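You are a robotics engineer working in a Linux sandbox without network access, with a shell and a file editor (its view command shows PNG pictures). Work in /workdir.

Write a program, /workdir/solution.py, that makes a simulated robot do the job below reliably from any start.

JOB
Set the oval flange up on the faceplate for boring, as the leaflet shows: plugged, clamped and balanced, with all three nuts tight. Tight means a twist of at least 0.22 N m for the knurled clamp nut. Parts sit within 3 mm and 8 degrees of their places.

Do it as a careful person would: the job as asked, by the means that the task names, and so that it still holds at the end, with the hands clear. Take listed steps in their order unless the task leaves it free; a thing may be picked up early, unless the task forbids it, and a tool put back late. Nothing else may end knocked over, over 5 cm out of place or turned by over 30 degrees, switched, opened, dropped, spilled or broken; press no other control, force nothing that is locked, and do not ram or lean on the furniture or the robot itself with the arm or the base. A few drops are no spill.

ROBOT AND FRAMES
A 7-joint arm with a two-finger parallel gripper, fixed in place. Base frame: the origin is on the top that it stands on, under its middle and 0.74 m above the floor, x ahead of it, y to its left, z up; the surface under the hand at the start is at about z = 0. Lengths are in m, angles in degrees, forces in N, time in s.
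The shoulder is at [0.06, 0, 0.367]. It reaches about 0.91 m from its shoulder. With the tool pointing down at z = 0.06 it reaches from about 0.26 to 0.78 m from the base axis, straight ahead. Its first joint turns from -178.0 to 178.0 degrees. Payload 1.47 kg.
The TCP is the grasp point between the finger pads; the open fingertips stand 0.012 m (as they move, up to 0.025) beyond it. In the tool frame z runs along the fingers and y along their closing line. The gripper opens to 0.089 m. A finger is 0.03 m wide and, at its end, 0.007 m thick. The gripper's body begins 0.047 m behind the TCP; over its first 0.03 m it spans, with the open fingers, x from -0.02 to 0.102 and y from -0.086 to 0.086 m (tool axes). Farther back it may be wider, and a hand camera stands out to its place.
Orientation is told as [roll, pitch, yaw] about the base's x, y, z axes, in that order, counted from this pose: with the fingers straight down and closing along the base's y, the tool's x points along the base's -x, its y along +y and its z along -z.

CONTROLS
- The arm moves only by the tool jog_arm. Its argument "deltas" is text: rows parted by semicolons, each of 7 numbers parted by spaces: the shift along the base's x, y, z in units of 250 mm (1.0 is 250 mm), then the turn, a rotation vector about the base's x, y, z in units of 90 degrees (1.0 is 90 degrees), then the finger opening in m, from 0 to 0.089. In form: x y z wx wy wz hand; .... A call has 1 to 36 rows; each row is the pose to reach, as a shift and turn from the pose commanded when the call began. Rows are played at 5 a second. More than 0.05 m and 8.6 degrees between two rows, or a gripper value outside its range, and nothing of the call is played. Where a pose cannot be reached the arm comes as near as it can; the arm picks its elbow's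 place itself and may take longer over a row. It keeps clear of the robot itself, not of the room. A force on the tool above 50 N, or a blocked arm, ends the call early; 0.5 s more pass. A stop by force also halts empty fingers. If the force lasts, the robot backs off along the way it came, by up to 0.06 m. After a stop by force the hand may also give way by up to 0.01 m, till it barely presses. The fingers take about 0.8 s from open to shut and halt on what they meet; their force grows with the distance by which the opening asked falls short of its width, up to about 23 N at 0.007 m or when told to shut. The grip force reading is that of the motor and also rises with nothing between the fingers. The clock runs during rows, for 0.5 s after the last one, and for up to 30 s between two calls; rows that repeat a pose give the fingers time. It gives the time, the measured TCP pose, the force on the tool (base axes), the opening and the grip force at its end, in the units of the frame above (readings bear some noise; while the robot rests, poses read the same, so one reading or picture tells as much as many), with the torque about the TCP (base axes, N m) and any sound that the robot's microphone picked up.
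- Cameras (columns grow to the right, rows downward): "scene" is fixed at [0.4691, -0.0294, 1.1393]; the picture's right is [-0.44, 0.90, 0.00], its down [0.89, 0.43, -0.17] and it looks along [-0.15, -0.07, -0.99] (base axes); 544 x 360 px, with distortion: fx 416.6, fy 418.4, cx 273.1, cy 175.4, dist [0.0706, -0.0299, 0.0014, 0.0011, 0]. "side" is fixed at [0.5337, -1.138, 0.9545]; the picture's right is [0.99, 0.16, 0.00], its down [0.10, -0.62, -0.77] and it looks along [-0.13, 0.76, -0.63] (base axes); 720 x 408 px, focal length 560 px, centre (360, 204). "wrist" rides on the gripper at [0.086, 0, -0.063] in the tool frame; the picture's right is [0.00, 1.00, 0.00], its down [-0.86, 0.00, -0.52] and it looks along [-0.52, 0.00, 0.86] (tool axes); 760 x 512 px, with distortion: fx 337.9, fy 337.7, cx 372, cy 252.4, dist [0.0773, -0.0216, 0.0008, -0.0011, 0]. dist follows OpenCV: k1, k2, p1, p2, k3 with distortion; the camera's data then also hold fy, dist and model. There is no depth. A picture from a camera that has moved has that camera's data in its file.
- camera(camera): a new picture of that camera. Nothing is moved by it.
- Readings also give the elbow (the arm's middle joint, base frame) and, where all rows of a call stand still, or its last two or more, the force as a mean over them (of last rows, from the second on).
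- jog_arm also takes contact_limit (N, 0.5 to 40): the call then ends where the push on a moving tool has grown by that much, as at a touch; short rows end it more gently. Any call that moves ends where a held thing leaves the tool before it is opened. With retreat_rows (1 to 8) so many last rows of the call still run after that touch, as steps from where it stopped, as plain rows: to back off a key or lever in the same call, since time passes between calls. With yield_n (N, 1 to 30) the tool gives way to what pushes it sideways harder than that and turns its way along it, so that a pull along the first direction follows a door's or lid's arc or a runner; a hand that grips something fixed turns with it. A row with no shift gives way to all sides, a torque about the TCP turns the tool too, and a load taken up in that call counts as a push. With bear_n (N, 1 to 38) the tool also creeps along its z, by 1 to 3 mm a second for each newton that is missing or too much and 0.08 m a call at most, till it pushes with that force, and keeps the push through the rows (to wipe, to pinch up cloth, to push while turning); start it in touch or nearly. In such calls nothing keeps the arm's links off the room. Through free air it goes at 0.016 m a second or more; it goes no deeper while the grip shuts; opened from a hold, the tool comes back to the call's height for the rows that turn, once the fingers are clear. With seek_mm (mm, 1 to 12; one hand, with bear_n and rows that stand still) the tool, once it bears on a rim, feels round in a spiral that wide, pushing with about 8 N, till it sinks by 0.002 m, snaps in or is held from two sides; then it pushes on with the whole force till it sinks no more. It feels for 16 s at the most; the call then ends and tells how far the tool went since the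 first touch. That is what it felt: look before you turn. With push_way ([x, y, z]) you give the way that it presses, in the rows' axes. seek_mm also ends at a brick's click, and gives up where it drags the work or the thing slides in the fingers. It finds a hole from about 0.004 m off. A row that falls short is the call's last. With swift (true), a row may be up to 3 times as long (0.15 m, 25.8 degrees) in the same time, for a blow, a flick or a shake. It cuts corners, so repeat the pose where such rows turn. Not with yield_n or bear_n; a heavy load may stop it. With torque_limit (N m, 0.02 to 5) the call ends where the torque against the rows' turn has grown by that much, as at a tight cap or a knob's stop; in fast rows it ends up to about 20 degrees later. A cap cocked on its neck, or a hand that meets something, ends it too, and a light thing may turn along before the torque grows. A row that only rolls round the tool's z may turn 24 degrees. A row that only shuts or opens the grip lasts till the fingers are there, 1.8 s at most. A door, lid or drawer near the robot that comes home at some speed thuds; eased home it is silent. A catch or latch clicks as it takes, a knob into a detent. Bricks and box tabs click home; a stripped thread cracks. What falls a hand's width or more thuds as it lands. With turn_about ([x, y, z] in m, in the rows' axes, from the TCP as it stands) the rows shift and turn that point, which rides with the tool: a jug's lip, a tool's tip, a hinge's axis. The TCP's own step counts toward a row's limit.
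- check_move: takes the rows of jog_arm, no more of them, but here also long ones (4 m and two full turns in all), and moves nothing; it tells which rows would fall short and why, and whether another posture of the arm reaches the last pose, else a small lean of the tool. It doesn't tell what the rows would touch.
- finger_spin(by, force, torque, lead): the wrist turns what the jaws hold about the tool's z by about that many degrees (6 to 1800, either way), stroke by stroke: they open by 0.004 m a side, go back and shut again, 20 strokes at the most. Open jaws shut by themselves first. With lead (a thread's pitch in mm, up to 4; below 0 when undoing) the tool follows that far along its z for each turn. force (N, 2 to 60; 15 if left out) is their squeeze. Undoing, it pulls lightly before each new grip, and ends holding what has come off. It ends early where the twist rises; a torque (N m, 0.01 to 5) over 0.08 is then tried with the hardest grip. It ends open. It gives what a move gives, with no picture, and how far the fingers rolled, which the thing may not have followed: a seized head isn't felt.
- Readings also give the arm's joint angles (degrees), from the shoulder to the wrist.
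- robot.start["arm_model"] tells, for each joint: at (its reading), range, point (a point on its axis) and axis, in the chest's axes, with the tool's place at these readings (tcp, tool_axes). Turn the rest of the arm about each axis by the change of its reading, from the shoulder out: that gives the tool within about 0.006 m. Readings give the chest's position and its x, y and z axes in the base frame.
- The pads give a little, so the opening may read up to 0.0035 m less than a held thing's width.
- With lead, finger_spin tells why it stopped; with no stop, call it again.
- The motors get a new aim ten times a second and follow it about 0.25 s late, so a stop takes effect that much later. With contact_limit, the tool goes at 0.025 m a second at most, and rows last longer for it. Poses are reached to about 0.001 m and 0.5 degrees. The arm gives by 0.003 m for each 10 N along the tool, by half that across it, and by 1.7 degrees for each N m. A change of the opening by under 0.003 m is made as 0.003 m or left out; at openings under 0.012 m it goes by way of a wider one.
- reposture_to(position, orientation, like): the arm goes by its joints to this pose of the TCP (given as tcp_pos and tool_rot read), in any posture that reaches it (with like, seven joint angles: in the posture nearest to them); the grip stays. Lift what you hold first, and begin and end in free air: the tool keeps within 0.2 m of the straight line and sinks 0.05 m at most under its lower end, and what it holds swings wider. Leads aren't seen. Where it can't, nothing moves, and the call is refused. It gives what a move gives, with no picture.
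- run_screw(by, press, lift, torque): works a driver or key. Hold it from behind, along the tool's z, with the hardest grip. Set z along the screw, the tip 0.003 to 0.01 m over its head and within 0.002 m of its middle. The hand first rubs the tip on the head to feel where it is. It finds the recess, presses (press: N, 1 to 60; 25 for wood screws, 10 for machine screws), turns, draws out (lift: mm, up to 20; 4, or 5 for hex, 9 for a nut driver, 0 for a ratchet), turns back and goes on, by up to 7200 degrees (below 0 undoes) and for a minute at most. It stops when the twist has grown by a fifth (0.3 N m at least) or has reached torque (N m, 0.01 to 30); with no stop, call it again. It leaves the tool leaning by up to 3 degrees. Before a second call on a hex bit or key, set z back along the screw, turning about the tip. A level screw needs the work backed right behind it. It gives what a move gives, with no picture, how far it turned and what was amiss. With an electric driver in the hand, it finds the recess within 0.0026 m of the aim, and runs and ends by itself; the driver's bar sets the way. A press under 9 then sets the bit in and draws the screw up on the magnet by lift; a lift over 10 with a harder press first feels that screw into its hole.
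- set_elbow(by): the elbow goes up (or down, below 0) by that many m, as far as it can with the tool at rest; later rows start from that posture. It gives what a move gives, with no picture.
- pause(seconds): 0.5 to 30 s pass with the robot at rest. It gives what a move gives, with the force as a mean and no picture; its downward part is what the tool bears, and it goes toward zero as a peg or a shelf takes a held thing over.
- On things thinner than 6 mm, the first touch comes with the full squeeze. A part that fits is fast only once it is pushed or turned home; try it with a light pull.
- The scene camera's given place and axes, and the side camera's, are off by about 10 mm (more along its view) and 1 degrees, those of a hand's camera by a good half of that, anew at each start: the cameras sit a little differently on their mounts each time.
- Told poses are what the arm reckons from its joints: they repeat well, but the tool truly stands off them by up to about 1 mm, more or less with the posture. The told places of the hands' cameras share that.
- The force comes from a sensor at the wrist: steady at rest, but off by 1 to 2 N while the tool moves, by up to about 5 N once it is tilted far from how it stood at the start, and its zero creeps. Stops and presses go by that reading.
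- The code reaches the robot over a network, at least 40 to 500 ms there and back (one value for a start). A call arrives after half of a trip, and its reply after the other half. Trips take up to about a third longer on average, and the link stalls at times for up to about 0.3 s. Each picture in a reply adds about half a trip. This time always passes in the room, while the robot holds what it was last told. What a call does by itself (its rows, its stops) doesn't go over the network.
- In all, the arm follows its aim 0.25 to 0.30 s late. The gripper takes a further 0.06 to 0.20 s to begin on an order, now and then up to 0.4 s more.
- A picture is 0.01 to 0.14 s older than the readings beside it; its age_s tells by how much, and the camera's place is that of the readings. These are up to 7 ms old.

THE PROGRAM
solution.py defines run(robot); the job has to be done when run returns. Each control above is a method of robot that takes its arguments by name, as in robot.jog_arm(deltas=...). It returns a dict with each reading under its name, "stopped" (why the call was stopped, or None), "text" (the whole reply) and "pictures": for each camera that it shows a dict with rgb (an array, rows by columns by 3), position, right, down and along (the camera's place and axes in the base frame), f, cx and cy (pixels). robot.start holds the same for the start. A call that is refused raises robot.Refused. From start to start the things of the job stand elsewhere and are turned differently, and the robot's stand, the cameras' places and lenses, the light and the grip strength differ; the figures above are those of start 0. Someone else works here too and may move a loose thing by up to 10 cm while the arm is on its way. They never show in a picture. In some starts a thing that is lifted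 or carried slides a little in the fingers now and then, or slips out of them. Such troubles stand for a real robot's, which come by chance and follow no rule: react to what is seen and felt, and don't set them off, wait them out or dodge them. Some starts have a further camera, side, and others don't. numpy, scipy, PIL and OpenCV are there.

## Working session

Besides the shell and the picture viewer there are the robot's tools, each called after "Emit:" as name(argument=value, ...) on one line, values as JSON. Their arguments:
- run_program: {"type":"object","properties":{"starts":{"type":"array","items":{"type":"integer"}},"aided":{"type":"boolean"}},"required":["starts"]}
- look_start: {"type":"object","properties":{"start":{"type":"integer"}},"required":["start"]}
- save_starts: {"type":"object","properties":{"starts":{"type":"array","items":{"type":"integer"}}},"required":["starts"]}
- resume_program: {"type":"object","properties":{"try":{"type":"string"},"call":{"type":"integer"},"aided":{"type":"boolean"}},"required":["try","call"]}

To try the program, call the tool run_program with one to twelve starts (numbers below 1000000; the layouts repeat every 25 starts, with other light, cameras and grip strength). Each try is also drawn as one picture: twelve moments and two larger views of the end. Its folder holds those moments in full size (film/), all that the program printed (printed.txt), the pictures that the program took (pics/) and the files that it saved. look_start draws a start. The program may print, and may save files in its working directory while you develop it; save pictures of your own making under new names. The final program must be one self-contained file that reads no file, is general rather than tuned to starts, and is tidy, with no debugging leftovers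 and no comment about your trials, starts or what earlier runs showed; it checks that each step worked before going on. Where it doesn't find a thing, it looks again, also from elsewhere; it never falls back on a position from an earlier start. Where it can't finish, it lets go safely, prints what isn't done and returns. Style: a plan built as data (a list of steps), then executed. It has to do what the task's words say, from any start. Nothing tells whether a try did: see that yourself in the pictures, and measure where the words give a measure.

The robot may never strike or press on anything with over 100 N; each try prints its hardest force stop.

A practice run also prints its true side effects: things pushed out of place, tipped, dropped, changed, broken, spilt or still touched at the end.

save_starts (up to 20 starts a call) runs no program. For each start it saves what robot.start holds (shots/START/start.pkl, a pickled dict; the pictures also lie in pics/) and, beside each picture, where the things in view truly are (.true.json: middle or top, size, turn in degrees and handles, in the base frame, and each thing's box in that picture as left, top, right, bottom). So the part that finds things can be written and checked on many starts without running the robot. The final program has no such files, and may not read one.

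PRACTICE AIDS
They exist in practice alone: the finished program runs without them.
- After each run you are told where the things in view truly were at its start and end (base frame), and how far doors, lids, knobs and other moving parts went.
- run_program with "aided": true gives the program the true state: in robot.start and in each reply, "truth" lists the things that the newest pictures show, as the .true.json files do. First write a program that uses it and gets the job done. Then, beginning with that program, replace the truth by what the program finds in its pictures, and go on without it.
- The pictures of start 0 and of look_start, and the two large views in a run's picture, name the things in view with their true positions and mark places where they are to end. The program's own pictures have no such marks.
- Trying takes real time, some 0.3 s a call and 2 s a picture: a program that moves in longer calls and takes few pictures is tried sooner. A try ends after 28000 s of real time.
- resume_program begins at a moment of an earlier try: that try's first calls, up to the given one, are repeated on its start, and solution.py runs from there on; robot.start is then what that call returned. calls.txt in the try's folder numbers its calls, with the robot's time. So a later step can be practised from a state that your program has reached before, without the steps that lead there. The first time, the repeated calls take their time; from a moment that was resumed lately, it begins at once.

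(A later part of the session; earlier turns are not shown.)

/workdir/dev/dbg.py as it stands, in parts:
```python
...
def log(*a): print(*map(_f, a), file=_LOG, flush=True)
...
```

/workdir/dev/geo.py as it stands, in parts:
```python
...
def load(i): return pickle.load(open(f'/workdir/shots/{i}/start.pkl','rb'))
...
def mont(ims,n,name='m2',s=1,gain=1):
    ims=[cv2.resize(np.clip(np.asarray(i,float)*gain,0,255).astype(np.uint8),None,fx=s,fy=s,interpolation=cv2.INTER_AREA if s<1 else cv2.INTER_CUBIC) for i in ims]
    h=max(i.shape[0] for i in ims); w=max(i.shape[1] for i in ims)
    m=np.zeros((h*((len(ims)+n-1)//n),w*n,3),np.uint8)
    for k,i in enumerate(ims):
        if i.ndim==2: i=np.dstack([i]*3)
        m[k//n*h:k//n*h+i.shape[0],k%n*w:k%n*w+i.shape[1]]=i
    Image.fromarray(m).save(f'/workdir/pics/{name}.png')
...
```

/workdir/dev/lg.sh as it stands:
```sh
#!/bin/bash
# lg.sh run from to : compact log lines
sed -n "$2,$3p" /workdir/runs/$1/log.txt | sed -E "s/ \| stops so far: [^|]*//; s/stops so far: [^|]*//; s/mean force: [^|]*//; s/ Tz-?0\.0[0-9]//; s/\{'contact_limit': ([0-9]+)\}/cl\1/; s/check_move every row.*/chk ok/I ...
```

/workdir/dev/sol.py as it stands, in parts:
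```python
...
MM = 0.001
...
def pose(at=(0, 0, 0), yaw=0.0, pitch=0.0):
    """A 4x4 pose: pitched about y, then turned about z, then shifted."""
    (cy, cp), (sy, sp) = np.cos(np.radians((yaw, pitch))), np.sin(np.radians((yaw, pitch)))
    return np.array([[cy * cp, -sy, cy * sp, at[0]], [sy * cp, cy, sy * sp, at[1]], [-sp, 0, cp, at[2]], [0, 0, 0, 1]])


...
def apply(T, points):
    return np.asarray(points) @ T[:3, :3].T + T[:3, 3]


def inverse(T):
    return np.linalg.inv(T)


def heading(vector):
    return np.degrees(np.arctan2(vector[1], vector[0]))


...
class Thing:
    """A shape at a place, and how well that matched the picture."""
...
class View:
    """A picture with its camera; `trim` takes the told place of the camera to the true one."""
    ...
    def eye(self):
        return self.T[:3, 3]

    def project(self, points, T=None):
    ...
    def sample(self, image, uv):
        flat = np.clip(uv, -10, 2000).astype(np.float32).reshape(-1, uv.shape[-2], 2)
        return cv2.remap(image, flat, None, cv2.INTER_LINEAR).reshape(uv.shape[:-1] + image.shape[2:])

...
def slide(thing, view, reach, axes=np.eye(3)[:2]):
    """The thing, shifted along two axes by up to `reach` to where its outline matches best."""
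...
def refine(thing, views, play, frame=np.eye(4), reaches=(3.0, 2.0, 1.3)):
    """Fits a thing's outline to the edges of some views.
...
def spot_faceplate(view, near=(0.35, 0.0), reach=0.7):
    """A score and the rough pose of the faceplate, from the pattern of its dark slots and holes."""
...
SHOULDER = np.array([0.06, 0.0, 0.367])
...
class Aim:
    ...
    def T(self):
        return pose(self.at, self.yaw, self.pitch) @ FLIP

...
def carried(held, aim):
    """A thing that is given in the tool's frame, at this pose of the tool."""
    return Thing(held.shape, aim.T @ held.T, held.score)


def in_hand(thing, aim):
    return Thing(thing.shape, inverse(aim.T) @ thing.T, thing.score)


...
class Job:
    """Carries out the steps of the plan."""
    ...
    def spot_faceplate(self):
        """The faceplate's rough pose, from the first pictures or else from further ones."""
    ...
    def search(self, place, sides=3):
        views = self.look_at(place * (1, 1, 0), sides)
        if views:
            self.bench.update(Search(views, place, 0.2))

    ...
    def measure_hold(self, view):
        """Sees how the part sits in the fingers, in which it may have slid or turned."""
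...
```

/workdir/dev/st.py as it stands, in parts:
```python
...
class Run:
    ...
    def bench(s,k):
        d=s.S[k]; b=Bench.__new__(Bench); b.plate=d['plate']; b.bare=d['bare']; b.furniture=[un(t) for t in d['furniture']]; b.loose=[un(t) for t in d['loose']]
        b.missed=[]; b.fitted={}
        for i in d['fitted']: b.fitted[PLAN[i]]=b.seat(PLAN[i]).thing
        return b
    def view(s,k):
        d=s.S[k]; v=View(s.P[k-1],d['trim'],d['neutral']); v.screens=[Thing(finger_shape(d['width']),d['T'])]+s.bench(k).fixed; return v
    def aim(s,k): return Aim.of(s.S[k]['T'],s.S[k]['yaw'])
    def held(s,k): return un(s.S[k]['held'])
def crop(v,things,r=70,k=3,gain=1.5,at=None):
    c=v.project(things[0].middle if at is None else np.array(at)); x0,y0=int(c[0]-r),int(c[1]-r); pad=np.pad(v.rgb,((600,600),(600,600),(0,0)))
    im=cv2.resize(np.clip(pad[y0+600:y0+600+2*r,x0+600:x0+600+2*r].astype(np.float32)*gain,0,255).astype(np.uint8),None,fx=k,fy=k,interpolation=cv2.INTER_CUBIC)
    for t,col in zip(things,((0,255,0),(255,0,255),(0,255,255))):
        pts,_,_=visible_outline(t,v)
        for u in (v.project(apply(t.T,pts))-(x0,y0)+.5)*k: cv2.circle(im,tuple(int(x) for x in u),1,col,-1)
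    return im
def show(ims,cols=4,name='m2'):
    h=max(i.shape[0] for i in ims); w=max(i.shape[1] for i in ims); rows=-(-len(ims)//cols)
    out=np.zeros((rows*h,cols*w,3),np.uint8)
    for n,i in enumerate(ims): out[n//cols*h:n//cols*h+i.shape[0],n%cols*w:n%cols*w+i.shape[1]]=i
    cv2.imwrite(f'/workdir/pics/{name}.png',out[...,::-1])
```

```bash
cd /workdir/dev
for r in 79 59 82; do echo == $r; cat ../runs/014_start$r/printed.txt; done; python3 - <<'EOF'
import re,glob
for f in sorted(glob.glob('/workdir/runs/01[24]_*/log.txt')):
    last=None
    for n,l in enumerate(open(f)):
        m=re.search(r'> (fetch|measure_hold).* (\w+)\(\[(.*?)\] z\[(.*?)\] y(\S+) s(\S+)\)',l)
        if m:
            p=[float(x) for x in m[3].split()]; z=[float(x) for x in m[4].split(',')]
            if m[1]=='measure_hold' and last and (max(abs(a-b) for a,b in zip(p,last[0]))>1.3 or abs(z[0]-last[1][0])>0.06): print(f.split('/')[3],n+1,m[2],last,'->',p,z,m[6])
            last=(p,z)
EOF
```

```text
== 79
second heel post: the heel post does not sit right
The flange is set up, and all three nuts are tight.
== 59
small weight: the small balance weight does not sit right
The flange is set up, and all three nuts are tight.
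== 82
second heel post: the arm stopped on its way
The flange is set up, and all three nuts are tight.
012_start52 63 bush ([0.4, -0.2, 27.3], [0.01, -0.0, -1.0]) -> [11.6, -0.2, 29.5] [-0.5, -0.0, -0.86] 0.72
012_start61 371 washer ([-5.0, -0.0, 21.4], [0.34, -0.0, -0.94]) -> [-10.3, 0.2, 25.9] [0.51, 0.0, -0.86] 0.82
012_start61 375 washer ([-10.3, 0.2, 25.9], [0.51, 0.0, -0.86]) -> [-9.0, 0.3, 25.0] [0.53, 0.0, -0.85] 0.87
014_start76 218 post ([-0.0, 0.0, 18.0], [0.0, -0.0, -1.0]) -> [0.3, 0.0, 17.8] [0.17, 0.0, -0.99] 0.59
014_start76 222 post ([0.3, 0.0, 17.8], [0.17, 0.0, -0.99]) -> [1.0, -0.1, 17.6] [0.01, 0.0, -1.0] 0.65
014_start76 248 clamp ([0.0, 0.0, 21.5], [-0.0, -0.0, -1.0]) -> [0.1, -0.1, 22.8] [0.0, 0.0, -1.0] 0.84
014_start79 61 bush ([0.0, -0.0, 27.4], [-0.0, 0.0, -1.0]) -> [0.4, -0.1, 28.9] [0.01, -0.0, -1.0] 0.81
014_start79 341 washer ([-0.0, 0.0, 21.4], [0.0, 0.0, -1.0]) -> [-3.6, -0.5, 27.1] [0.12, -0.0, -0.99] 0.62
014_start79 536 nut ([-0.0, -0.0, 20.2], [0.0, 0.0, -1.0]) -> [0.4, 0.1, 22.9] [0.0, -0.0, -1.0] 0.77
014_start80 172 plug ([0.0, 0.0, 27.5], [-0.0, -0.0, -1.0]) -> [1.0, 0.6, 25.4] [0.31, -0.0, -0.95] 0.73
014_start80 248 clamp ([-0.0, 0.0, 21.5], [0.0, -0.0, -1.0]) -> [-0.5, 0.3, 24.2] [-0.0, 0.0, -1.0] 0.90
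014_start80 336 washer ([-0.0, -0.0, 21.4], [-0.0, -0.0, -1.0]) -> [-3.4, 0.1, 27.5] [0.12, -0.0, -0.99] 0.65
014_start83 149 plug ([0.0, -0.0, 27.5], [-0.0, 0.0, -1.0]) -> [-0.4, 0.6, 30.4] [-0.02, 0.0, -1.0] 0.84
```

```bash
cd /workdir/dev; ./lg.sh 014_start79 338 352 200; ./lg.sh 014_start80 170 186 200; cat > a2.py <<'EOF'
from st import *
import re
def hold_pics(run):
    """(pic, nominal held (after fetch), measured held) per measure_hold"""
    out=[]; pic=0
    for l in open(f'/workdir/runs/{run}/log.txt'):
        m=re.search(r'# \d+ pic (\d+)',l)
        if m: pic=int(m[1])
        if l.startswith('> measure_hold'): out.append(pic)
    return out
if __name__=='__main__':
  ims=[]
  for run,name in (('014_start80','clamp washer'),('014_start79','clamp washer')):
    R=Run(run)
    for k in hold_pics(run):
        h=R.held(k)
        if h.shape.name!=name: continue
        v=R.view(k); a=R.aim(k); J=Job.__new__(Job); J.arm=type('A',(),{'aim':a}); J.held=h; J.measure_hold(v)
        print(run,k,(h.middle*1000).round(1),(J.held.middle*1000).round(1),J.held.T[:3,2].round(2),round(J.held.score,2))
        ims.append(crop(v,[carried(h,a),carried(J.held,a)],r=52,k=3,gain=2))
  show(ims)
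EOF
python3 a2.py
```

```text
 # 225 chk ok
 # 226 jog 12 t438 [465.7 -85.3 131.5] F [0.0 0.4 -0.4] w23.9 q 21 13 -31 140 15 29 -68 
 # 227 pic 54
> measure_hold = None washer([-3.6 -0.5 27.1] z[0.12, -0.0, -0.99] y-20 s0.62) 
 # 228 chk ok
 # 229 jog 3 t440 [466.0 -85.5 136.6] F [0.2 0.7 -0.3] w23.9 q 16 11 -28 143 25 26 -79 
 # 230 pic 55
> measure_hold = None washer([-3.3 -0.4 26.7] z[0.1, -0.0, -0.99] y-20 s0.66) 
> line_up seat = (Aim(at=array([ 0.46625643, -0.08514242, 0.1072567 ]), yaw=np.float64(224.9922688458662), pitch=np.float64(5.79256390670701)), np.float64(0.0)) 
 # 231 jog 3 cl6 t443 [465.6 -84.9 120.7] F [0.1 0.5 -0.6] w23.9 q 15 14 -26 142 28 24 -80 | stopped in row 2: touch
> lower Aim([466.3 -85.1 107.3] y225 tw237 p5.8) 0.0mm 6 = 13.4mm 
 # 232 jog 3 cl14 t445 [467.0 -85.4 118.0] F [0.0 1.0 -0.4] w23.9 q 15 15 -26 142 27 24 -80 | stopped in row 2: touch
> lower Aim([466.3 -85.1 107.3] y225 tw237 p5.8) 0.0mm 14 = 10.7mm 
 # 233 jog 2 t446 [466.9 -85.5 118.8] F [0.1 0.8 -0.3] w29.7 q 15 14 -26 142 27 24 -80 
 # 234 jog 3 cl15 t450 [462.7 -90.2 178.7] F [-0.2 0.8 -0.2] w29.7 q 17 3 -31 142 12 33 -69 
 # 116 jog 21 t250 [225.8 -380.8 128.6] F [0.2 0.0 -0.1] w17.6 q -107 15 38 140 -20 29 23 
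 # 117 pic 30
> measure_hold = None plug([1.0 0.6 25.4] z[0.31, -0.0, -0.95] y-0 s0.73) 
 # 118 chk ok
 # 119 jog 6 t253 [225.6 -371.2 124.7] F [0.1 0.0 -0.1] w17.6 q -85 10 13 149 -64 8 79 
 # 120 pic 31
> measure_hold = None plug([1.5 0.6 25.2] z[0.29, -0.0, -0.96] y-0 s0.75) 
> line_up seat = (Aim(at=array([ 0.22618848, -0.37179503, 0.09051271]), yaw=np.float64(90.02152816104801), pitch=np.float64(17.03019083918965)), np.float64(0.0075)) 
 # 121 jog 3 cl6 t255 [226.6 -371.9 116.3] F [0.0 1.2 2.1] w17.6 q -84 12 12 148 -64 8 80 | stopped in row 2: touch
> lower Aim([226.2 -371.8 90.5] y90 tw156 p17.0) 7.5mm 6 = 25.8mm 
 # 122 jog 3 cl14 t257 [225.2 -372.1 115.6] F [0.1 0.2 0.3] w17.6 q -84 12 11 148 -65 8 81 | stopped in row 2: touch
> lower Aim([226.2 -371.8 90.5] y90 tw156 p17.0) 7.5mm 14 = 25.1mm 
 # 123 jog 4 {'bear_n': 5, 'seek_mm': 3, 'push_way': [0, 0, -1]} t262 [225.3 -370.2 105.4] F [0.0 0.3 1.7] w17.6 q -83 14 10 147 -66 8 82 | the tool went since the first touch: [0.0, 0.0018, -0.0102] 
 # 124 jog 4 {'yield_n': 2} t264 [225.3 -370.1 105.4] F [0.3 -1.2 0.3] w17.6 q -83 14 10 147 -66 8 82 
> feel_in Aim([226.2 -371.8 90.5] y90 tw156 p17.0) = 14.9mm 
 # 125 jog 2 t265 [225.2 -370.1 105.4] F [0.1 0.1 0.7] w23.6 q -83 14 10 148 -66 7 82 
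 # 126 jog 3 cl15 t269 [225.4 -353.4 162.5] F [0.1 0.0 0.2] w23.6 q -87 -2 21 156 -28 12 50 
014_start80 52 [-0.  -0.  21.4] [-3.4  0.1 27.5] [ 0.12 -0.   -0.99] 0.65
014_start80 53 [-3.4  0.1 27.5] [-3.   0.1 27.1] [ 0.1  -0.   -0.99] 0.65
014_start80 67 [-0.   0.  21.4] [-0.4  0.2 21.5] [-0. -0. -1.] 0.6
014_start80 70 [-0.   0.  21.4] [-0.1  0.4 21.8] [ 0.01  0.   -1.  ] 0.66
014_start79 54 [-0.   0.  21.4] [-3.6 -0.5 27.1] [ 0.12 -0.   -0.99] 0.62
014_start79 55 [-3.6 -0.5 27.1] [-3.3 -0.4 26.7] [ 0.1  -0.   -0.99] 0.66
014_start79 58 [ 0.   0.  21.4] [-0.2 -0.2 20.4] [ 0.01  0.   -1.  ] 0.65
014_start79 61 [ 0.  -0.  21.4] [-0.1 -0.  21.5] [ 0.01  0.   -1.  ] 0.7
```

View /workdir/pics/m2.png

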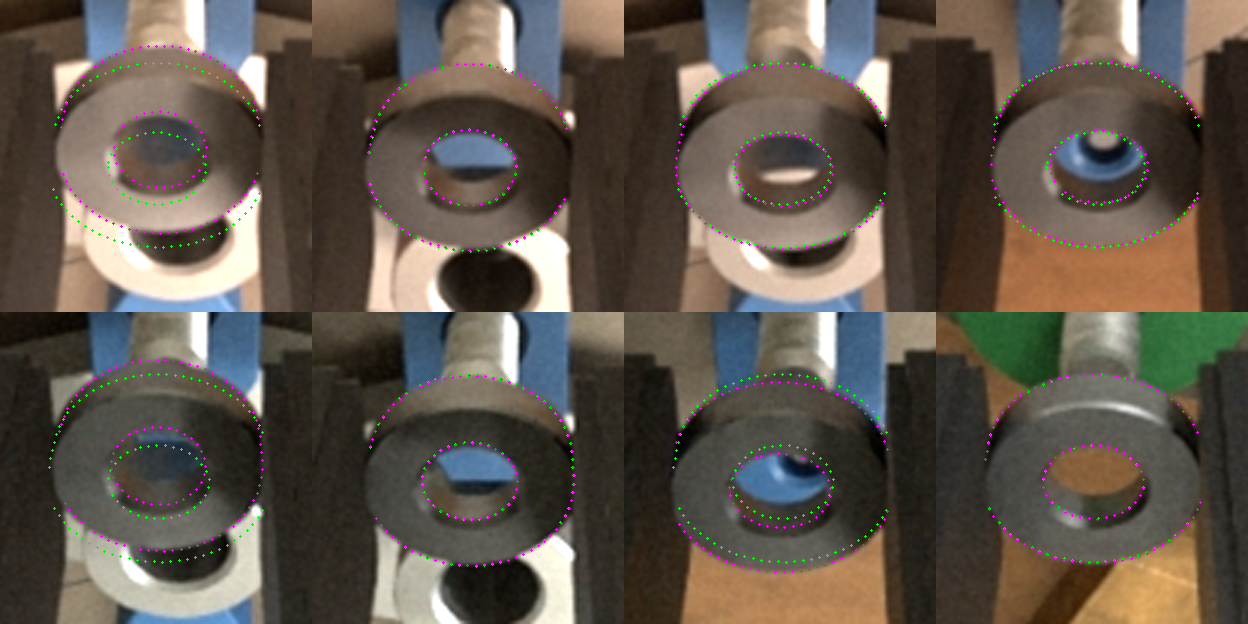

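```bash
cd /workdir/dev; cat > a3.py <<'EOF'
from st import *
from a2 import hold_pics
import glob,os
# cache of in-hand pictures: (run,k,name)
def cases():
    for f in sorted(glob.glob('/workdir/runs/0*/states.pkl')):
        run=f.split('/')[3]; R=Run(run)
        for k in hold_pics(run):
            if k in R.S and R.held(k): yield run,R,k
if __name__=='__main__':
  for run,k in (('014_start80',52),('014_start79',54),('014_start80',67),('014_start79',61)):
    R=Run(run); v=R.view(k); a=R.aim(k); th=carried(R.held(k),a); level=pose(yaw=a.yaw); ahead,aside=level[:3,:2].T
    ray=th.middle-v.eye; ray/=np.linalg.norm(ray); across=np.cross(ray,aside); fr=np.eye(4); fr[:3,:3]=np.c_[across,aside,np.cross(across,aside)]
    print(run,k)
    for d in (-4,-2,0,2,4,6,8):
        t=Thing(th.shape,pose(ray*d*MM)@th.T); t=slide(t,v,0.004,np.array([across,aside*.15]))
        for _ in range(2): t=refine(t,[v],(2,0.8,0.01,0.3,8,1.5),fr)
        h=in_hand(t,a); print('  d',d,(h.middle*1000).round(1),'tilt %.1f'%np.degrees(np.arcsin(h.T[0,2])),'s %.3f'%t.score)
EOF
python3 a3.py
```

```text
014_start80 52
  d -4 [ 4.   1.  19.7] tilt -2.8 s 0.587
  d -2 [ 2.6  0.8 21.2] tilt -1.6 s 0.620
  d 0 [ 1.2  0.5 22.6] tilt -0.2 s 0.616
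  d 2 [-0.2  0.3 24.1] tilt 1.4 s 0.644
  d 4 [-1.5  0.2 25.5] tilt 3.4 s 0.655
  d 6 [-2.9  0.2 27. ] tilt 5.4 s 0.673
  d 8 [-4.3  0.1 28.4] tilt 7.4 s 0.662
014_start79 54
  d -4 [ 3.8  0.8 19.6] tilt -2.4 s 0.498
  d -2 [ 2.4  0.6 21. ] tilt -1.0 s 0.505
  d 0 [ 1.   0.2 22.4] tilt 0.1 s 0.520
  d 2 [-0.4 -0.2 23.8] tilt 1.6 s 0.557
  d 4 [-1.8 -0.3 25.3] tilt 3.5 s 0.598
  d 6 [-3.2 -0.4 26.7] tilt 5.5 s 0.624
  d 8 [-4.6 -0.4 28.1] tilt 7.5 s 0.612
014_start80 67
  d -4 [ 2.6  0.8 18.4] tilt -2.8 s 0.565
  d -2 [ 1.2  0.5 19.8] tilt -1.7 s 0.588
  d 0 [-0.2  0.3 21.2] tilt -0.3 s 0.597
  d 2 [-1.6  0.1 22.7] tilt 1.4 s 0.614
  d 4 [-3.   0.1 24.1] tilt 3.3 s 0.615
  d 6 [-4.4 -0.  25.5] tilt 5.5 s 0.597
  d 8 [-5.8 -0.1 27. ] tilt 7.5 s 0.552
014_start79 61
  d -4 [ 2.8  0.6 18.6] tilt -2.2 s 0.609
  d -2 [ 1.4  0.2 20. ] tilt -1.0 s 0.664
  d 0 [-0.  -0.  21.4] tilt 0.8 s 0.695
  d 2 [-1.4 -0.1 22.8] tilt 2.7 s 0.718
  d 4 [-2.9 -0.2 24.2] tilt 4.6 s 0.714
  d 6 [-4.3 -0.1 25.6] tilt 6.4 s 0.686
  d 8 [-5.7 -0.1 27. ] tilt 8.2 s 0.659
```

```bash
cd /workdir/dev; ./lg.sh 012_start52 48 78 200; ./lg.sh 012_start61 360 385 200
```

```text
 # 37 chk ok
 # 38 jog 14 t120 [190.7 17.6 94.7] F [0.6 0.2 0.5] w37.9 q -36 -4 46 170 4 43 -4 
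 # 39 pic 14
> recognise bush([160.9 12.1 18.9] z[0.0, 0.0, 1.0] y0 s0.76) = bush([161.7 12.3 18.8] z[-0.0, 0.0, 1.0] y0 s0.79) 
 # 40 jog 3 cl5 t124 [165.2 12.4 50.6] F [0.5 0.4 0.6] w37.9 q -35 12 34 172 -24 30 14 
 # 41 jog 2 t126 [165.2 12.3 50.6] F [0.6 0.4 0.6] w26.0 q -35 12 34 172 -24 30 14 
 # 42 jog 5 t128 [165.2 12.3 66.5] F [0.7 0.1 0.0] w26.0 q -39 5 43 174 -10 33 5 out of reach, approached as far as the arm can: row 2 (row 2: the arm would meet the robot's body; short by 0.017 m and
! fetch outer bush Trouble the arm stopped on its way
 # 43 jog 4 t129 [165.3 12.4 66.4] F [0.7 0.1 0.0] w26.0 q -39 5 43 174 -10 33 5 out of reach, approached as far as the arm can: row 1 (row 1: the arm would meet the robot's body; short by 0.017 m and
 # 44 jog 14 t133 [457.1 46.5 340.0] F [-0.2 0.1 -0.1] w26.0 q -32 -17 35 129 11 65 -13 
 # 45 rep 1 t135 [457.6 46.9 340.0] F [0.1 0.1 -0.1] w26.0 q 6 -14 0 129 0 64 -4 
> recover outer bush the arm stopped on its way = None 
 # 46 chk ok
 # 47 jog 13 t139 [537.9 -214.2 100.0] F [0.6 0.5 0.0] w26.0 q -9 49 -11 85 -8 73 -29 
 # 48 pic 15
> measure_hold = None bush([11.6 -0.2 29.5] z[-0.5, -0.0, -0.86] y11 s0.72) 
> line_up seat = Aim([539.4 -214.2 76.2] y195 tw219 p-30.2) 
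 # 49 jog 3 cl6 t143 [539.4 -214.6 76.4] F [0.5 0.5 1.1] w26.0 q -10 52 -10 84 -8 71 -29 | stopped in row 3: touch
> lower Aim([539.4 -214.2 76.2] y195 tw219 p-30.2) seat = 0.2mm 
 # 50 jog 2 t144 [539.3 -214.6 76.4] F [0.3 0.4 0.7] w32.1 q -10 52 -10 84 -8 71 -29 
 # 51 jog 4 t146 [568.0 -206.7 128.3] F [0.4 0.0 0.8] w32.1 q -9 51 -10 75 -8 80 -29 
 # 52 pic 16
> sits outer bush = True bush([534.5 -215.2 44.8] z[0.0, 0.0, 1.0] y-45 s0.00)bush([534.7 -215.5 44.4] z[0.0, -0.0, 1.0] y-45 s0.92) 
> do outer bush = None cpu12
> choose first rest button = Grasp(3.2 button([322.8 -299.4 10.7] z[0.0, 0.0, 1.0] y0 s0.79) Aim([322.8 -299.4 38.2] y130 tw179 p0.0) o30) cpu2
 # 53 chk ok
 # 54 jog 14 t154 [321.5 -299.8 83.6] F [-0.1 -0.1 0.2] w28.8 q -26 19 -20 143 18 20 -12 
 # 55 pic 17
> recognise button([322.8 -299.4 10.7] z[0.0, 0.0, 1.0] y0 s0.79) = button([322.8 -299.3 10.7] z[0.0, -0.0, 1.0] y0 s0.86) 
 # 56 jog 3 cl5 t158 [323.0 -299.5 38.4] F [-0.1 0.0 0.8] w28.8 q -32 28 -12 141 26 13 -18 
 # 57 jog 2 t160 [322.9 -299.4 38.5] F [-0.3 0.1 1.0] w17.6 q -32 28 -12 141 26 13 -18 
 # 233 chk ok
 # 234 jog 14 t468 [714.3 -359.1 88.9] F [-0.2 0.2 1.5] w36.4 q -10 66 -30 68 42 36 -20 
 # 235 pic 59
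> recognise washer([730.3 -368.8 22.4] z[-0.0, 0.0, 1.0] y0 s0.81) = washer([729.8 -368.9 22.3] z[-0.0, 0.0, 1.0] y0 s0.93) 
 # 236 jog 3 cl5 t471 [728.1 -367.0 44.4] F [-0.1 0.2 1.0] w36.4 q -13 76 -28 57 41 35 -17 
 # 237 jog 2 t472 [728.1 -367.0 44.3] F [0.0 0.2 1.0] w24.0 q -13 76 -28 57 41 35 -17 
 # 238 jog 5 t474 [728.1 -367.5 105.3] F [-0.1 0.2 1.3] w24.0 q -11 68 -30 61 39 39 -16 
> fetch weight washer = None washer([-5.0 -0.0 21.4] z[0.34, -0.0, -0.94] y-32 s0.00) cpu7
 # 239 chk ok
 # 240 jog 16 t479 [460.0 -70.6 127.4] F [-0.1 0.3 1.2] w24.0 q 65 24 -59 152 44 5 12 
 # 241 pic 60
> measure_hold = None washer([-10.3 0.2 25.9] z[0.51, 0.0, -0.86] y-34 s0.82) 
 # 242 chk ok
 # 243 jog 4 t481 [458.5 -69.3 133.6] F [-0.1 0.4 1.9] w24.0 q 65 26 -52 156 48 -11 15 
 # 244 pic 61
> measure_hold = None washer([-9.0 0.3 25.0] z[0.53, 0.0, -0.85] y-34 s0.87) 
> line_up seat = Aim([457.4 -68.6 102.4] y135 tw145 p31.7) 
 # 245 jog 3 cl6 t483 [457.7 -68.2 114.6] F [-0.5 0.5 1.9] w23.6 q 53 26 -40 156 44 -17 20 | stopped in row 2: touch
> lower Aim([457.4 -68.6 102.4] y135 tw145 p31.7) seat = 12.2mm 
 # 246 jog 4 {'bear_n': 10, 'seek_mm': 3, 'push_way': [0, 0, -1]} t486 [457.1 -68.0 103.1] F [-0.4 1.3 3.0] w23.6 q 48 28 -35 156 41 -19 22 | the tool went since the first touch: [-0.0004, 0.0, -0.009
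> feel_in Aim([457.4 -68.6 102.4] y135 tw145 p31.7) = 0.7mm 
 # 247 jog 2 t487 [457.0 -68.1 103.0] F [-0.3 0.7 2.1] w29.9 q 48 28 -35 156 41 -19 22 
 # 248 jog 4 t488 [434.7 -46.1 154.7] F [-0.6 0.4 1.8] w29.9 q 92 29 -71 160 59 -2 12 
 # 249 pic 62
> sits weight washer = True washer([461.5 -72.8 76.5] z[0.0, 0.0, 1.0] y-45 s0.00)washer([461.6 -72.4 75.4] z[0.0, 0.0, 1.0] y-45 s0.91) 
> do weight washer = None cpu9
```

```bash
cd /workdir/dev; python3 - <<'EOF'
import geo,numpy as np
s=geo.load(0); m=s['arm_model']
print(m if not isinstance(m,dict) else '\n'.join(f'{k}: {v}' for k,v in m.items()))
print([k for k in s])
EOF
grep -h "would fall short" ../runs/014_*/log.txt | sed -E 's/.*\(row [0-9]+: //; s/; short.*//' | sort | uniq -c; grep -h "out of reach" ../runs/014_*/log.txt | sed -E 's/.*\(row [0-9]+: //; s/; short.*//' | sort | uniq -c; grep -n "stopped on its way" -B3 ../runs/014_start82/log.txt | cut -c1-330
```

```text
at: [-52.93, -8.35, 3.44, 129.32, 0.54, 59.08, 130.16]
range: [[-175.0, 175.0], [-116.0, 118.0], [-175.0, 175.0], [-3.0, 181.0], [-175.0, 175.0], [-95.0, 178.0], [-175.0, 175.0]]
point: [[0.06, 0.0, 0.0], [0.06, 0.0, 0.0], [0.0344, 0.0339, 0.2899], [0.0681, -0.0055, 0.2975], [0.2839, -0.2599, 0.1876], [0.2839, -0.2599, 0.1876], [0.3328, -0.3179, 0.0905]]
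axis: [[0.0, 0.0, 1.0], [0.7979, 0.6028, 0.0], [-0.0875, 0.1158, 0.9894], [0.7607, 0.649, -0.0087], [0.553, -0.6551, -0.5149], [0.7639, 0.6454, -0.0006], [-0.0012, 0.0005, -1.0]]
slides: [False, False, False, False, False, False, False]
tcp: [0.3326, -0.3178, -0.0593]
tool_axes: [[-1.0, -0.0006, 0.0012], [-0.0006, 1.0, 0.0005], [-0.0012, 0.0005, -1.0]]
['stopped', 'text', 'time_s', 'tcp_pos', 'tool_rot', 'ft_force', 'torque', 'grip_width', 'gripper_force', 'joint angles', 'elbow', 'chest position', 'chest axes', 'pictures', 'arm_model']
      2 joint 5, 6 at its end (1 is at the shoulder)
      6 joint 5, 6, 7 at its end (1 is at the shoulder)
      4 joint 6 at its end (1 is at the shoulder)
      2 joint 6, 7 at its end (1 is at the shoulder)
      1 joint 7 at its end (1 is at the shoulder)
      2 the arm would meet the robot's body
204-> choose second heel post = Grasp(10.4 post([339.4 307.6 9.8] z[0.51, 0.86, -0.01] y-111 s0.74) Aim([348.2 322.6 28.8] y240 tw191 p-45.0) o32)  
205-  # 136 check_move every row is in reach
206-  # 137 jog 16  t307 [376.8 306.5 97.1] F [0.5 0.2 -0.4] w31.4 q 17 58 42 86 -35 95 12 Tz-0.04 joints allow a turn about the tool's z of: [220.0, -200.0] | the wrist leant on something, up to 91 N | hardest press of base, trunk or arm so far: 83 N | stops so far: 1 | stopped in row 16: the arm was blocked (hand on something 
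207:! fetch second heel post Trouble the arm stopped on its way
208-  # 138 jog 3 {'contact_limit': 15} t309 [383.0 315.5 113.8] F [0.3 0.1 -0.4] w31.4 q 19 58 42 82 -34 98 11 Tz-0.04 joints allow a turn about the tool's z of: [220.0, -200.0] | the wrist leant on something, up to 56 N | hardest press of base, trunk or arm so far: 83 N | stops so far: 2 | stopped in row 2: the arm was blocked
209-  # 139 jog 9  t312 [345.6 279.4 339.1] F [0.3 0.1 -0.3] w31.4 q -18 -26 55 129 23 69 -34 Tz-0.01 joints allow a turn about the tool's z of: [120.0, -150.0] | the wrist leant on something, up to 6 N | hardest press of base, trunk or arm so far: 83 N | stops so far: 2
210-  # 140 rep 1  t314 [346.3 279.2 340.2] F [0.3 0.4 0.0] w31.4 q 43 -14 1 129 0 65 -15 Tz-0.01 hardest press of base, trunk or arm so far: 83 N | stops so far: 2
211:> recover second heel post the arm stopped on its way = None  
```

```bash
cd /workdir/dev; sed -n '206p' ../runs/014_start82/log.txt; ./lg.sh 014_start82 212 236 220; grep -l "leant" ../runs/*/log.txt; python3 - <<'EOF'
from st import *
R=Run('014_start82'); k=max(p for p in R.S if p<38); b=R.bench(k)
for t in b.furniture: print(t.shape.name,(t.T[:3,3]*1000).round(),round(heading(t.T[:3,0])),round(t.score,2))
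for t in b.loose: print(t.shape.name,(t.middle*1000).round())
EOF
```

```text
  # 137 jog 16  t307 [376.8 306.5 97.1] F [0.5 0.2 -0.4] w31.4 q 17 58 42 86 -35 95 12 Tz-0.04 joints allow a turn about the tool's z of: [220.0, -200.0] | the wrist leant on something, up to 91 N | hardest press of base, trunk or arm so far: 83 N | stops so far: 1 | stopped in row 16: the arm was blocked (hand on something outside); the commanded pose is now the measured one
> choose second heel post = Grasp(2.2 post([339.4 307.6 9.8] z[0.51, 0.86, -0.01] y-111 s0.74) Aim([340.6 309.8 27.7] y240 tw192 p0.0) o32) 
 # 141 chk ok
 # 142 jog 9 t319 [340.4 309.8 112.5] F [0.4 0.4 -0.2] w31.4 q 44 15 4 140 -2 25 -10 | hardest press of base, trunk or arm so far: 83 N
 # 143 jog 2 t320 [340.3 310.2 72.7] F [0.3 0.1 -0.2] w31.4 q 44 22 3 139 -4 19 -9 | hardest press of base, trunk or arm so far: 83 N
 # 144 pic 35
> recognise post([339.4 307.6 9.8] z[0.51, 0.86, -0.01] y-111 s0.74) = post([339.3 307.4 9.8] z[0.49, 0.87, 0.0] y44 s0.66) 
 # 145 jog 3 cl5 t324 [341.1 309.3 27.1] F [0.5 0.2 -0.1] w31.4 q 45 31 2 137 -5 12 -9 | hardest press of base, trunk or arm so far: 83 N
 # 146 jog 2 t326 [340.9 309.3 27.2] F [0.3 0.1 0.0] w19.6 q 45 31 2 137 -5 12 -9 | hardest press of base, trunk or arm so far: 83 N
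 # 147 jog 7 t328 [340.9 309.3 116.3] F [0.3 0.2 -1.0] w19.6 q 42 14 5 140 -3 26 -10 | hardest press of base, trunk or arm so far: 83 N
> fetch second heel post = None post([-2.5 0.0 18.0] z[1.0, 0.0, 0.01] y170 s0.00) 
> line_up seat = None 
> line_up seatB = None 
 # 148 chk ok
 # 149 jog 20 t334 [272.6 369.8 79.7] F [0.0 0.3 -0.7] w19.6 q 77 23 -14 137 15 22 109 | hardest press of base, trunk or arm so far: 83 N
 # 150 pic 36
> measure_hold = None post([-2.1 0.1 17.5] z[1.0, 0.0, 0.01] y173 s0.73) 
> line_up seatB = (Aim(at=array([0.27207013, 0.36974734, 0.02748015]), yaw=np.float64(120.57104292732924), pitch=np.float64(0.5987504775610072)), np.float64(0.0)) 
 # 151 jog 4 cl4 t338 [271.9 370.1 27.5] F [0.2 0.2 -0.2] w19.6 q 73 32 -10 135 19 14 106 | hardest press of base, trunk or arm so far: 83 N| stopped in row 4: touch
> lower Aim([272.1 369.7 27.5] y121 tw60 p0.6) 0.0mm 4 = 0.0mm 
 # 152 jog 2 t340 [271.9 370.1 27.4] F [0.3 0.3 -0.3] w25.5 q 73 32 -10 135 19 14 106 | hardest press of base, trunk or arm so far: 83 N
 # 153 jog 3 cl15 t343 [271.9 369.5 86.9] F [0.5 0.2 -0.2] w25.5 q 78 21 -16 137 13 23 110 | hardest press of base, trunk or arm so far: 83 N
 # 154 chk ok
 # 155 jog 7 t346 [264.6 374.4 174.2] F [0.5 0.5 -0.2] w0.0 q 85 8 -20 136 -12 38 104 | hardest press of base, trunk or arm so far: 83 N
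 # 156 pic 37
 # 157 chk ok
../runs/013_start50/log.txt
../runs/014_start53/log.txt
../runs/014_start82/log.txt
faceplate [477. -89.  46.] -45 0.0
studs [477. -89.  46.] -45 0.0
robot stand [0. 0. 0.] 0 0.0
leaflet [601.  49.   1.] -46 0.22
leaflet prop [601.  49.   1.] -46 0.0
low rack [230.  46.  -0.] 135 0.86
tall rack [297. 113.   0.] 135 0.86
washer holder [ 710. -215.    0.] 101 0.76
pegs [ 710. -215.    0.] 101 0.0
strap clamp [412. 368.   5.]
strap clamp [303. 257.   5.]
large balance weight [ 444. -286.    7.]
small balance weight [ 674. -404.    7.]
clamp washer [ 719. -262.   23.]
clamp washer [ 701. -168.   23.]
clamp washer [ 710. -215.   23.]
clamp nut [ 604. -116.    9.]
clamp nut [ 538. -268.    9.]
clamp nut [ 440. -403.    9.]
```

View /workdir/runs/014_start82/film.png

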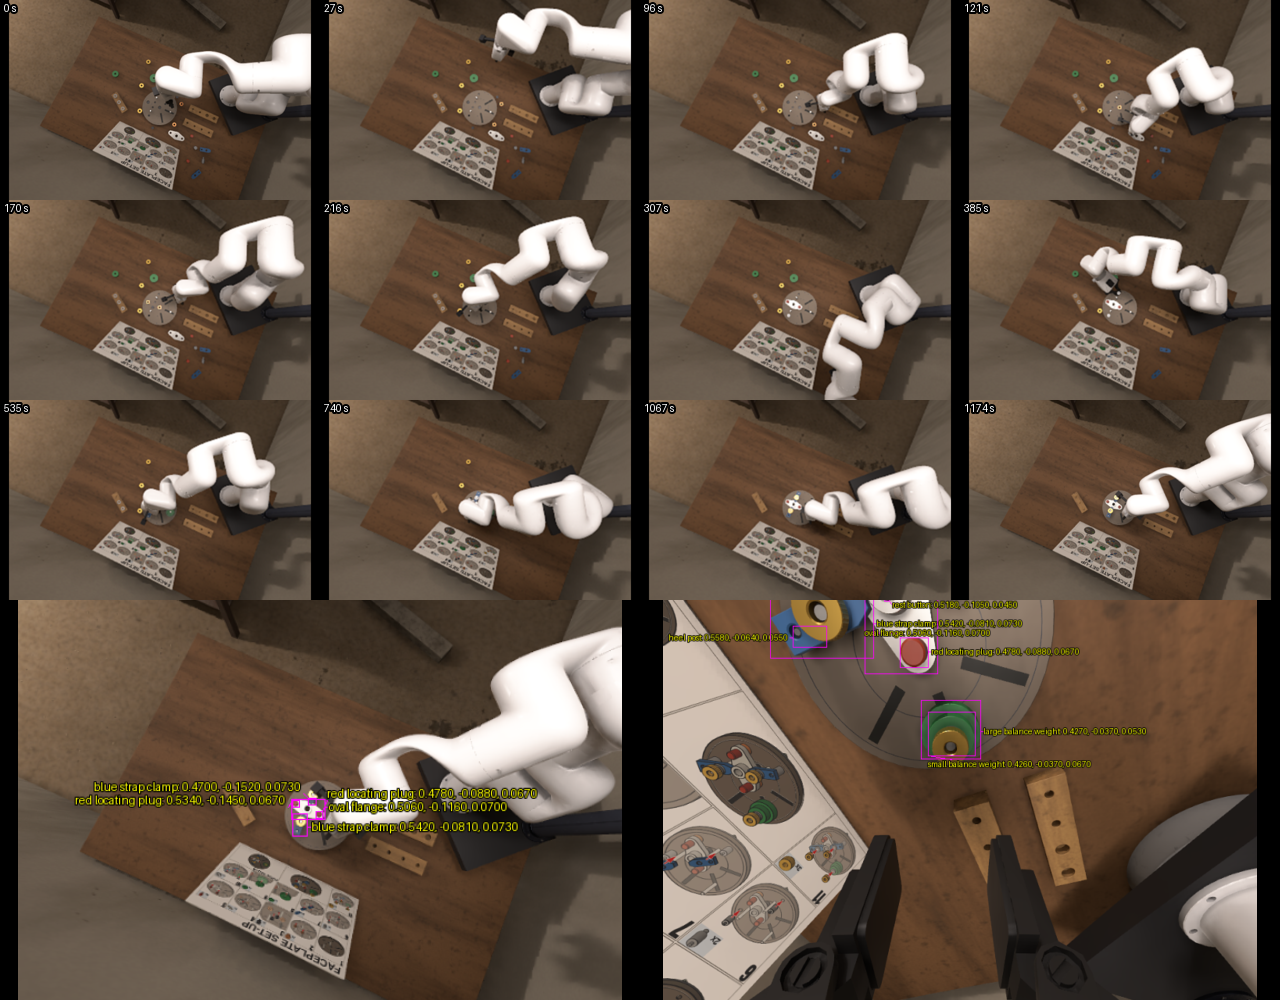

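```bash
cd /workdir/dev; ls ../shots; python3 - <<'EOF'
import geo,numpy as np,glob
from PIL import Image
fs=[f for i in range(12) for f in glob.glob(f'/workdir/shots/{i}/pics/000_side.png')]
print(fs)
geo.mont([np.array(Image.open(f).convert('RGB')) for f in fs[:6]],2,s=0.9,gain=1.3)
EOF
```

```text
0
1
10
11
2
25
26
27
28
29
3
30
31
32
33
34
35
36
4
5
50
51
52
53
54
55
56
57
6
7
8
9
['/workdir/shots/0/pics/000_side.png', '/workdir/shots/1/pics/000_side.png', '/workdir/shots/2/pics/000_side.png', '/workdir/shots/3/pics/000_side.png', '/workdir/shots/4/pics/000_side.png', '/workdir/shots/5/pics/000_side.png', '/workdir/shots/6/pics/000_side.png', '/workdir/shots/7/pics/000_side.png', '/workdir/shots/8/pics/000_side.png', '/workdir/shots/9/pics/000_side.png', '/workdir/shots/10/pics/000_side.png', '/workdir/shots/11/pics/000_side.png']
```

View /workdir/pics/m2.png

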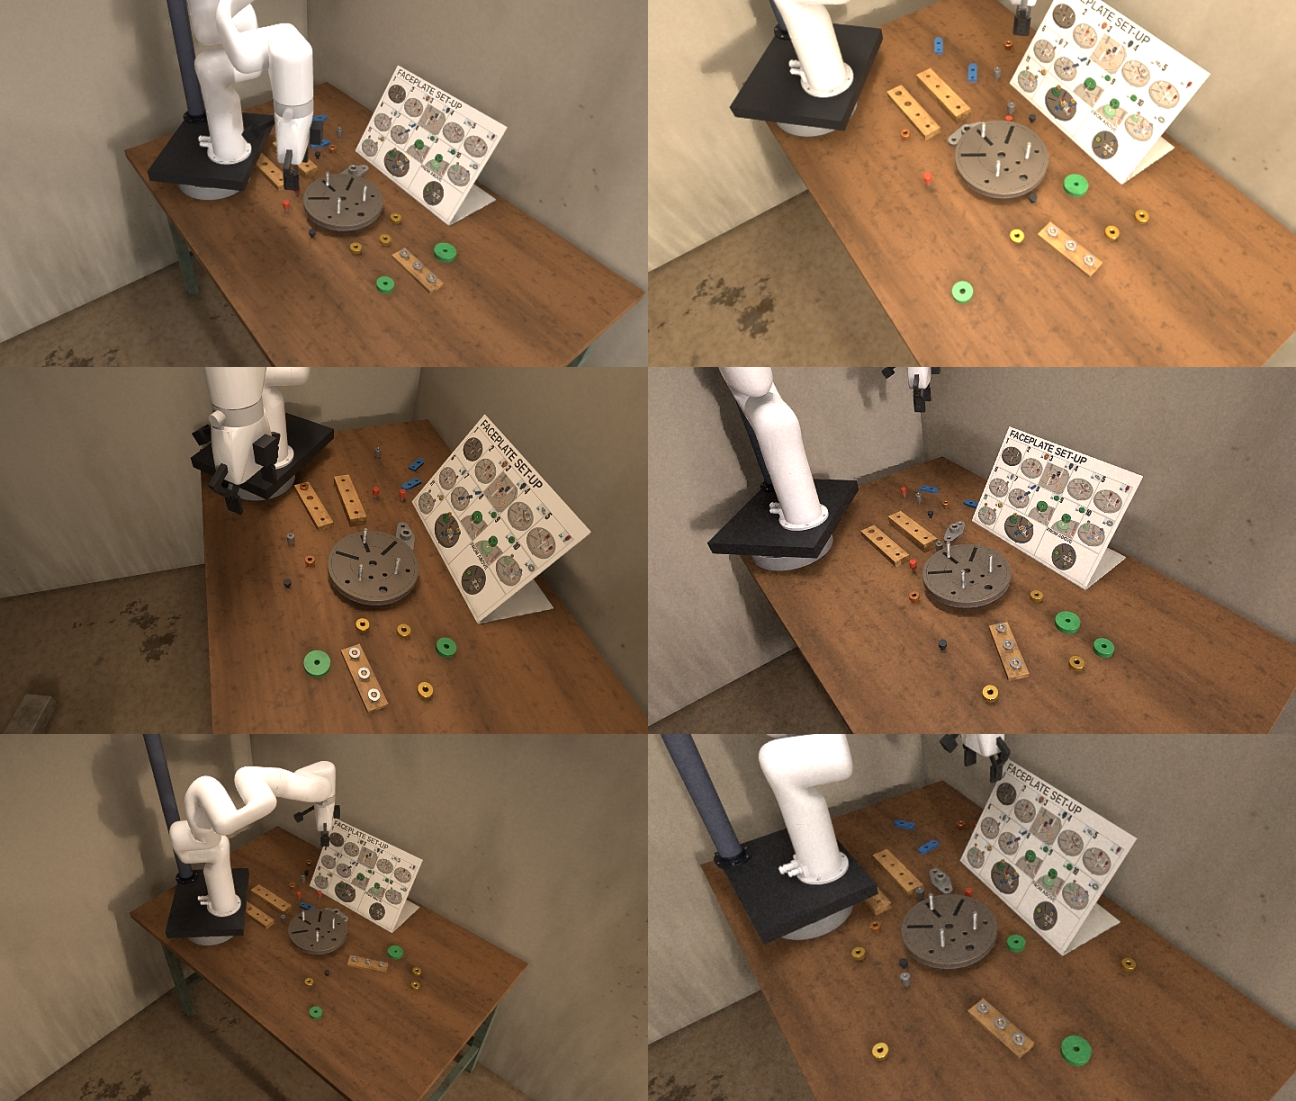

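```bash
cd /workdir/dev; cat tr.py | head -30; cat > a4.py <<'EOF'
from st import *
import json
ims=[]
plates={}
for i in range(12):
    b=pickle.load(open(f'bench{i}.pkl','rb')) if 0 else None
    s=geo.load(i); v=View(s['pictures']['scene']); sc,P=spot_faceplate(v)
    xs=np.arange(-1.0,0.9,0.005); ys=np.arange(0.7,-0.7,-0.005)
    def rect(v,z):
        g=np.stack(np.broadcast_arrays(xs[None],ys[:,None],z-0.046),-1); return np.clip(v.sample(v.rgb,v.project(apply(P,g)))*1.4,0,255).astype(np.uint8)
    im=rect(v,0)
    for x in np.arange(-1,0.9,0.1): cv2.line(im,(int(round((x+1)/0.005)),0),(int(round((x+1)/0.005)),400),(0,255,0) if abs(x)>.01 else (255,0,0),1)
    for y in np.arange(-.6,0.7,0.1): cv2.line(im,(0,int(round((0.7-y)/0.005))),(400,int(round((0.7-y)/0.005))),(0,255,0) if abs(y)>.01 else (255,0,0),1)
    ims.append(cv2.addWeighted(im,0.3,rect(v,0),0.7,0)); print(i,round(sc,2),(apply(inverse(P),SHOULDER)*1000).round(),round(heading(P[:,0])))
show(ims,3)
EOF
python3 a4.py
```

```text
import pickle,json
from sol import *
import geo
np.set_printoptions(suppress=True,precision=2,linewidth=200)
CAL=pickle.load(open('cals.pkl','rb'))
def shape_of(n):
    for s in PARTS:
        if s.name in n or (s is STRAP and 'strap' in n): return s
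    if 'nut' in n: return NUT
def truth(i):
    out=[]
    for cam in ('scene','side','wrist'):
      for k in (i%25,i%25+25,i%25+50):
        try: L=json.load(open(f'/workdir/shots/{k}/pics/000_{cam}.true.json'))['things']
        except FileNotFoundError: continue
        for t in L:
            s=shape_of(t['name'])
            if s and not any(apart(t['centre'],o[1]['centre'])<0.004 for o in out): out.append((s,t))
    return out
def views(i):
    V=[View(p,CAL[i][0]) for p in geo.pics(f'007_start{i}')[1:]]
    for v in V:
        tool=v.told@inverse(MOUNT0); v.screens=[Thing(finger_shape(0),tool)]
    plate=CAL[i][1]; W=[]
    for v in V:
        g=apply(plate,at_height(circle(.07),0)); g=g[v.sees(g+UP*.001)]
        if len(g)>20: W.append(np.median(v.sample(v.chroma,v.project(g)),0))
    for v in V: v.neutral=np.median(W,0)
    return V
MOUNT0=np.eye(4); MOUNT0[:3,:3]=Rotation.from_matrix(np.array([[0,1,0],[-.856,0,-.517],[-.517,0,.856]]).T).as_matrix(); MOUNT0[:3,3]=CAMERA_AT
0 0.86 [-312. -197.  321.] -48
1 0.92 [-393. -216.  321.] -44
2 0.52 [-429. -182.  321.] -44
3 0.92 [-419. -224.  321.] -44
4 0.89 [-309. -166.  321.] -44
5 0.9 [-301. -172.  321.] -88
6 0.89 [-327. -176.  321.] -44
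7 0.89 [-374. -229.  321.] -44
8 0.46 [ -196. -1004.   321.] -96
9 0.91 [-401. -165.  321.] -44
10 0.9 [-367. -282.  321.] 0
11 0.87 [-415. -203.  321.] -44
```

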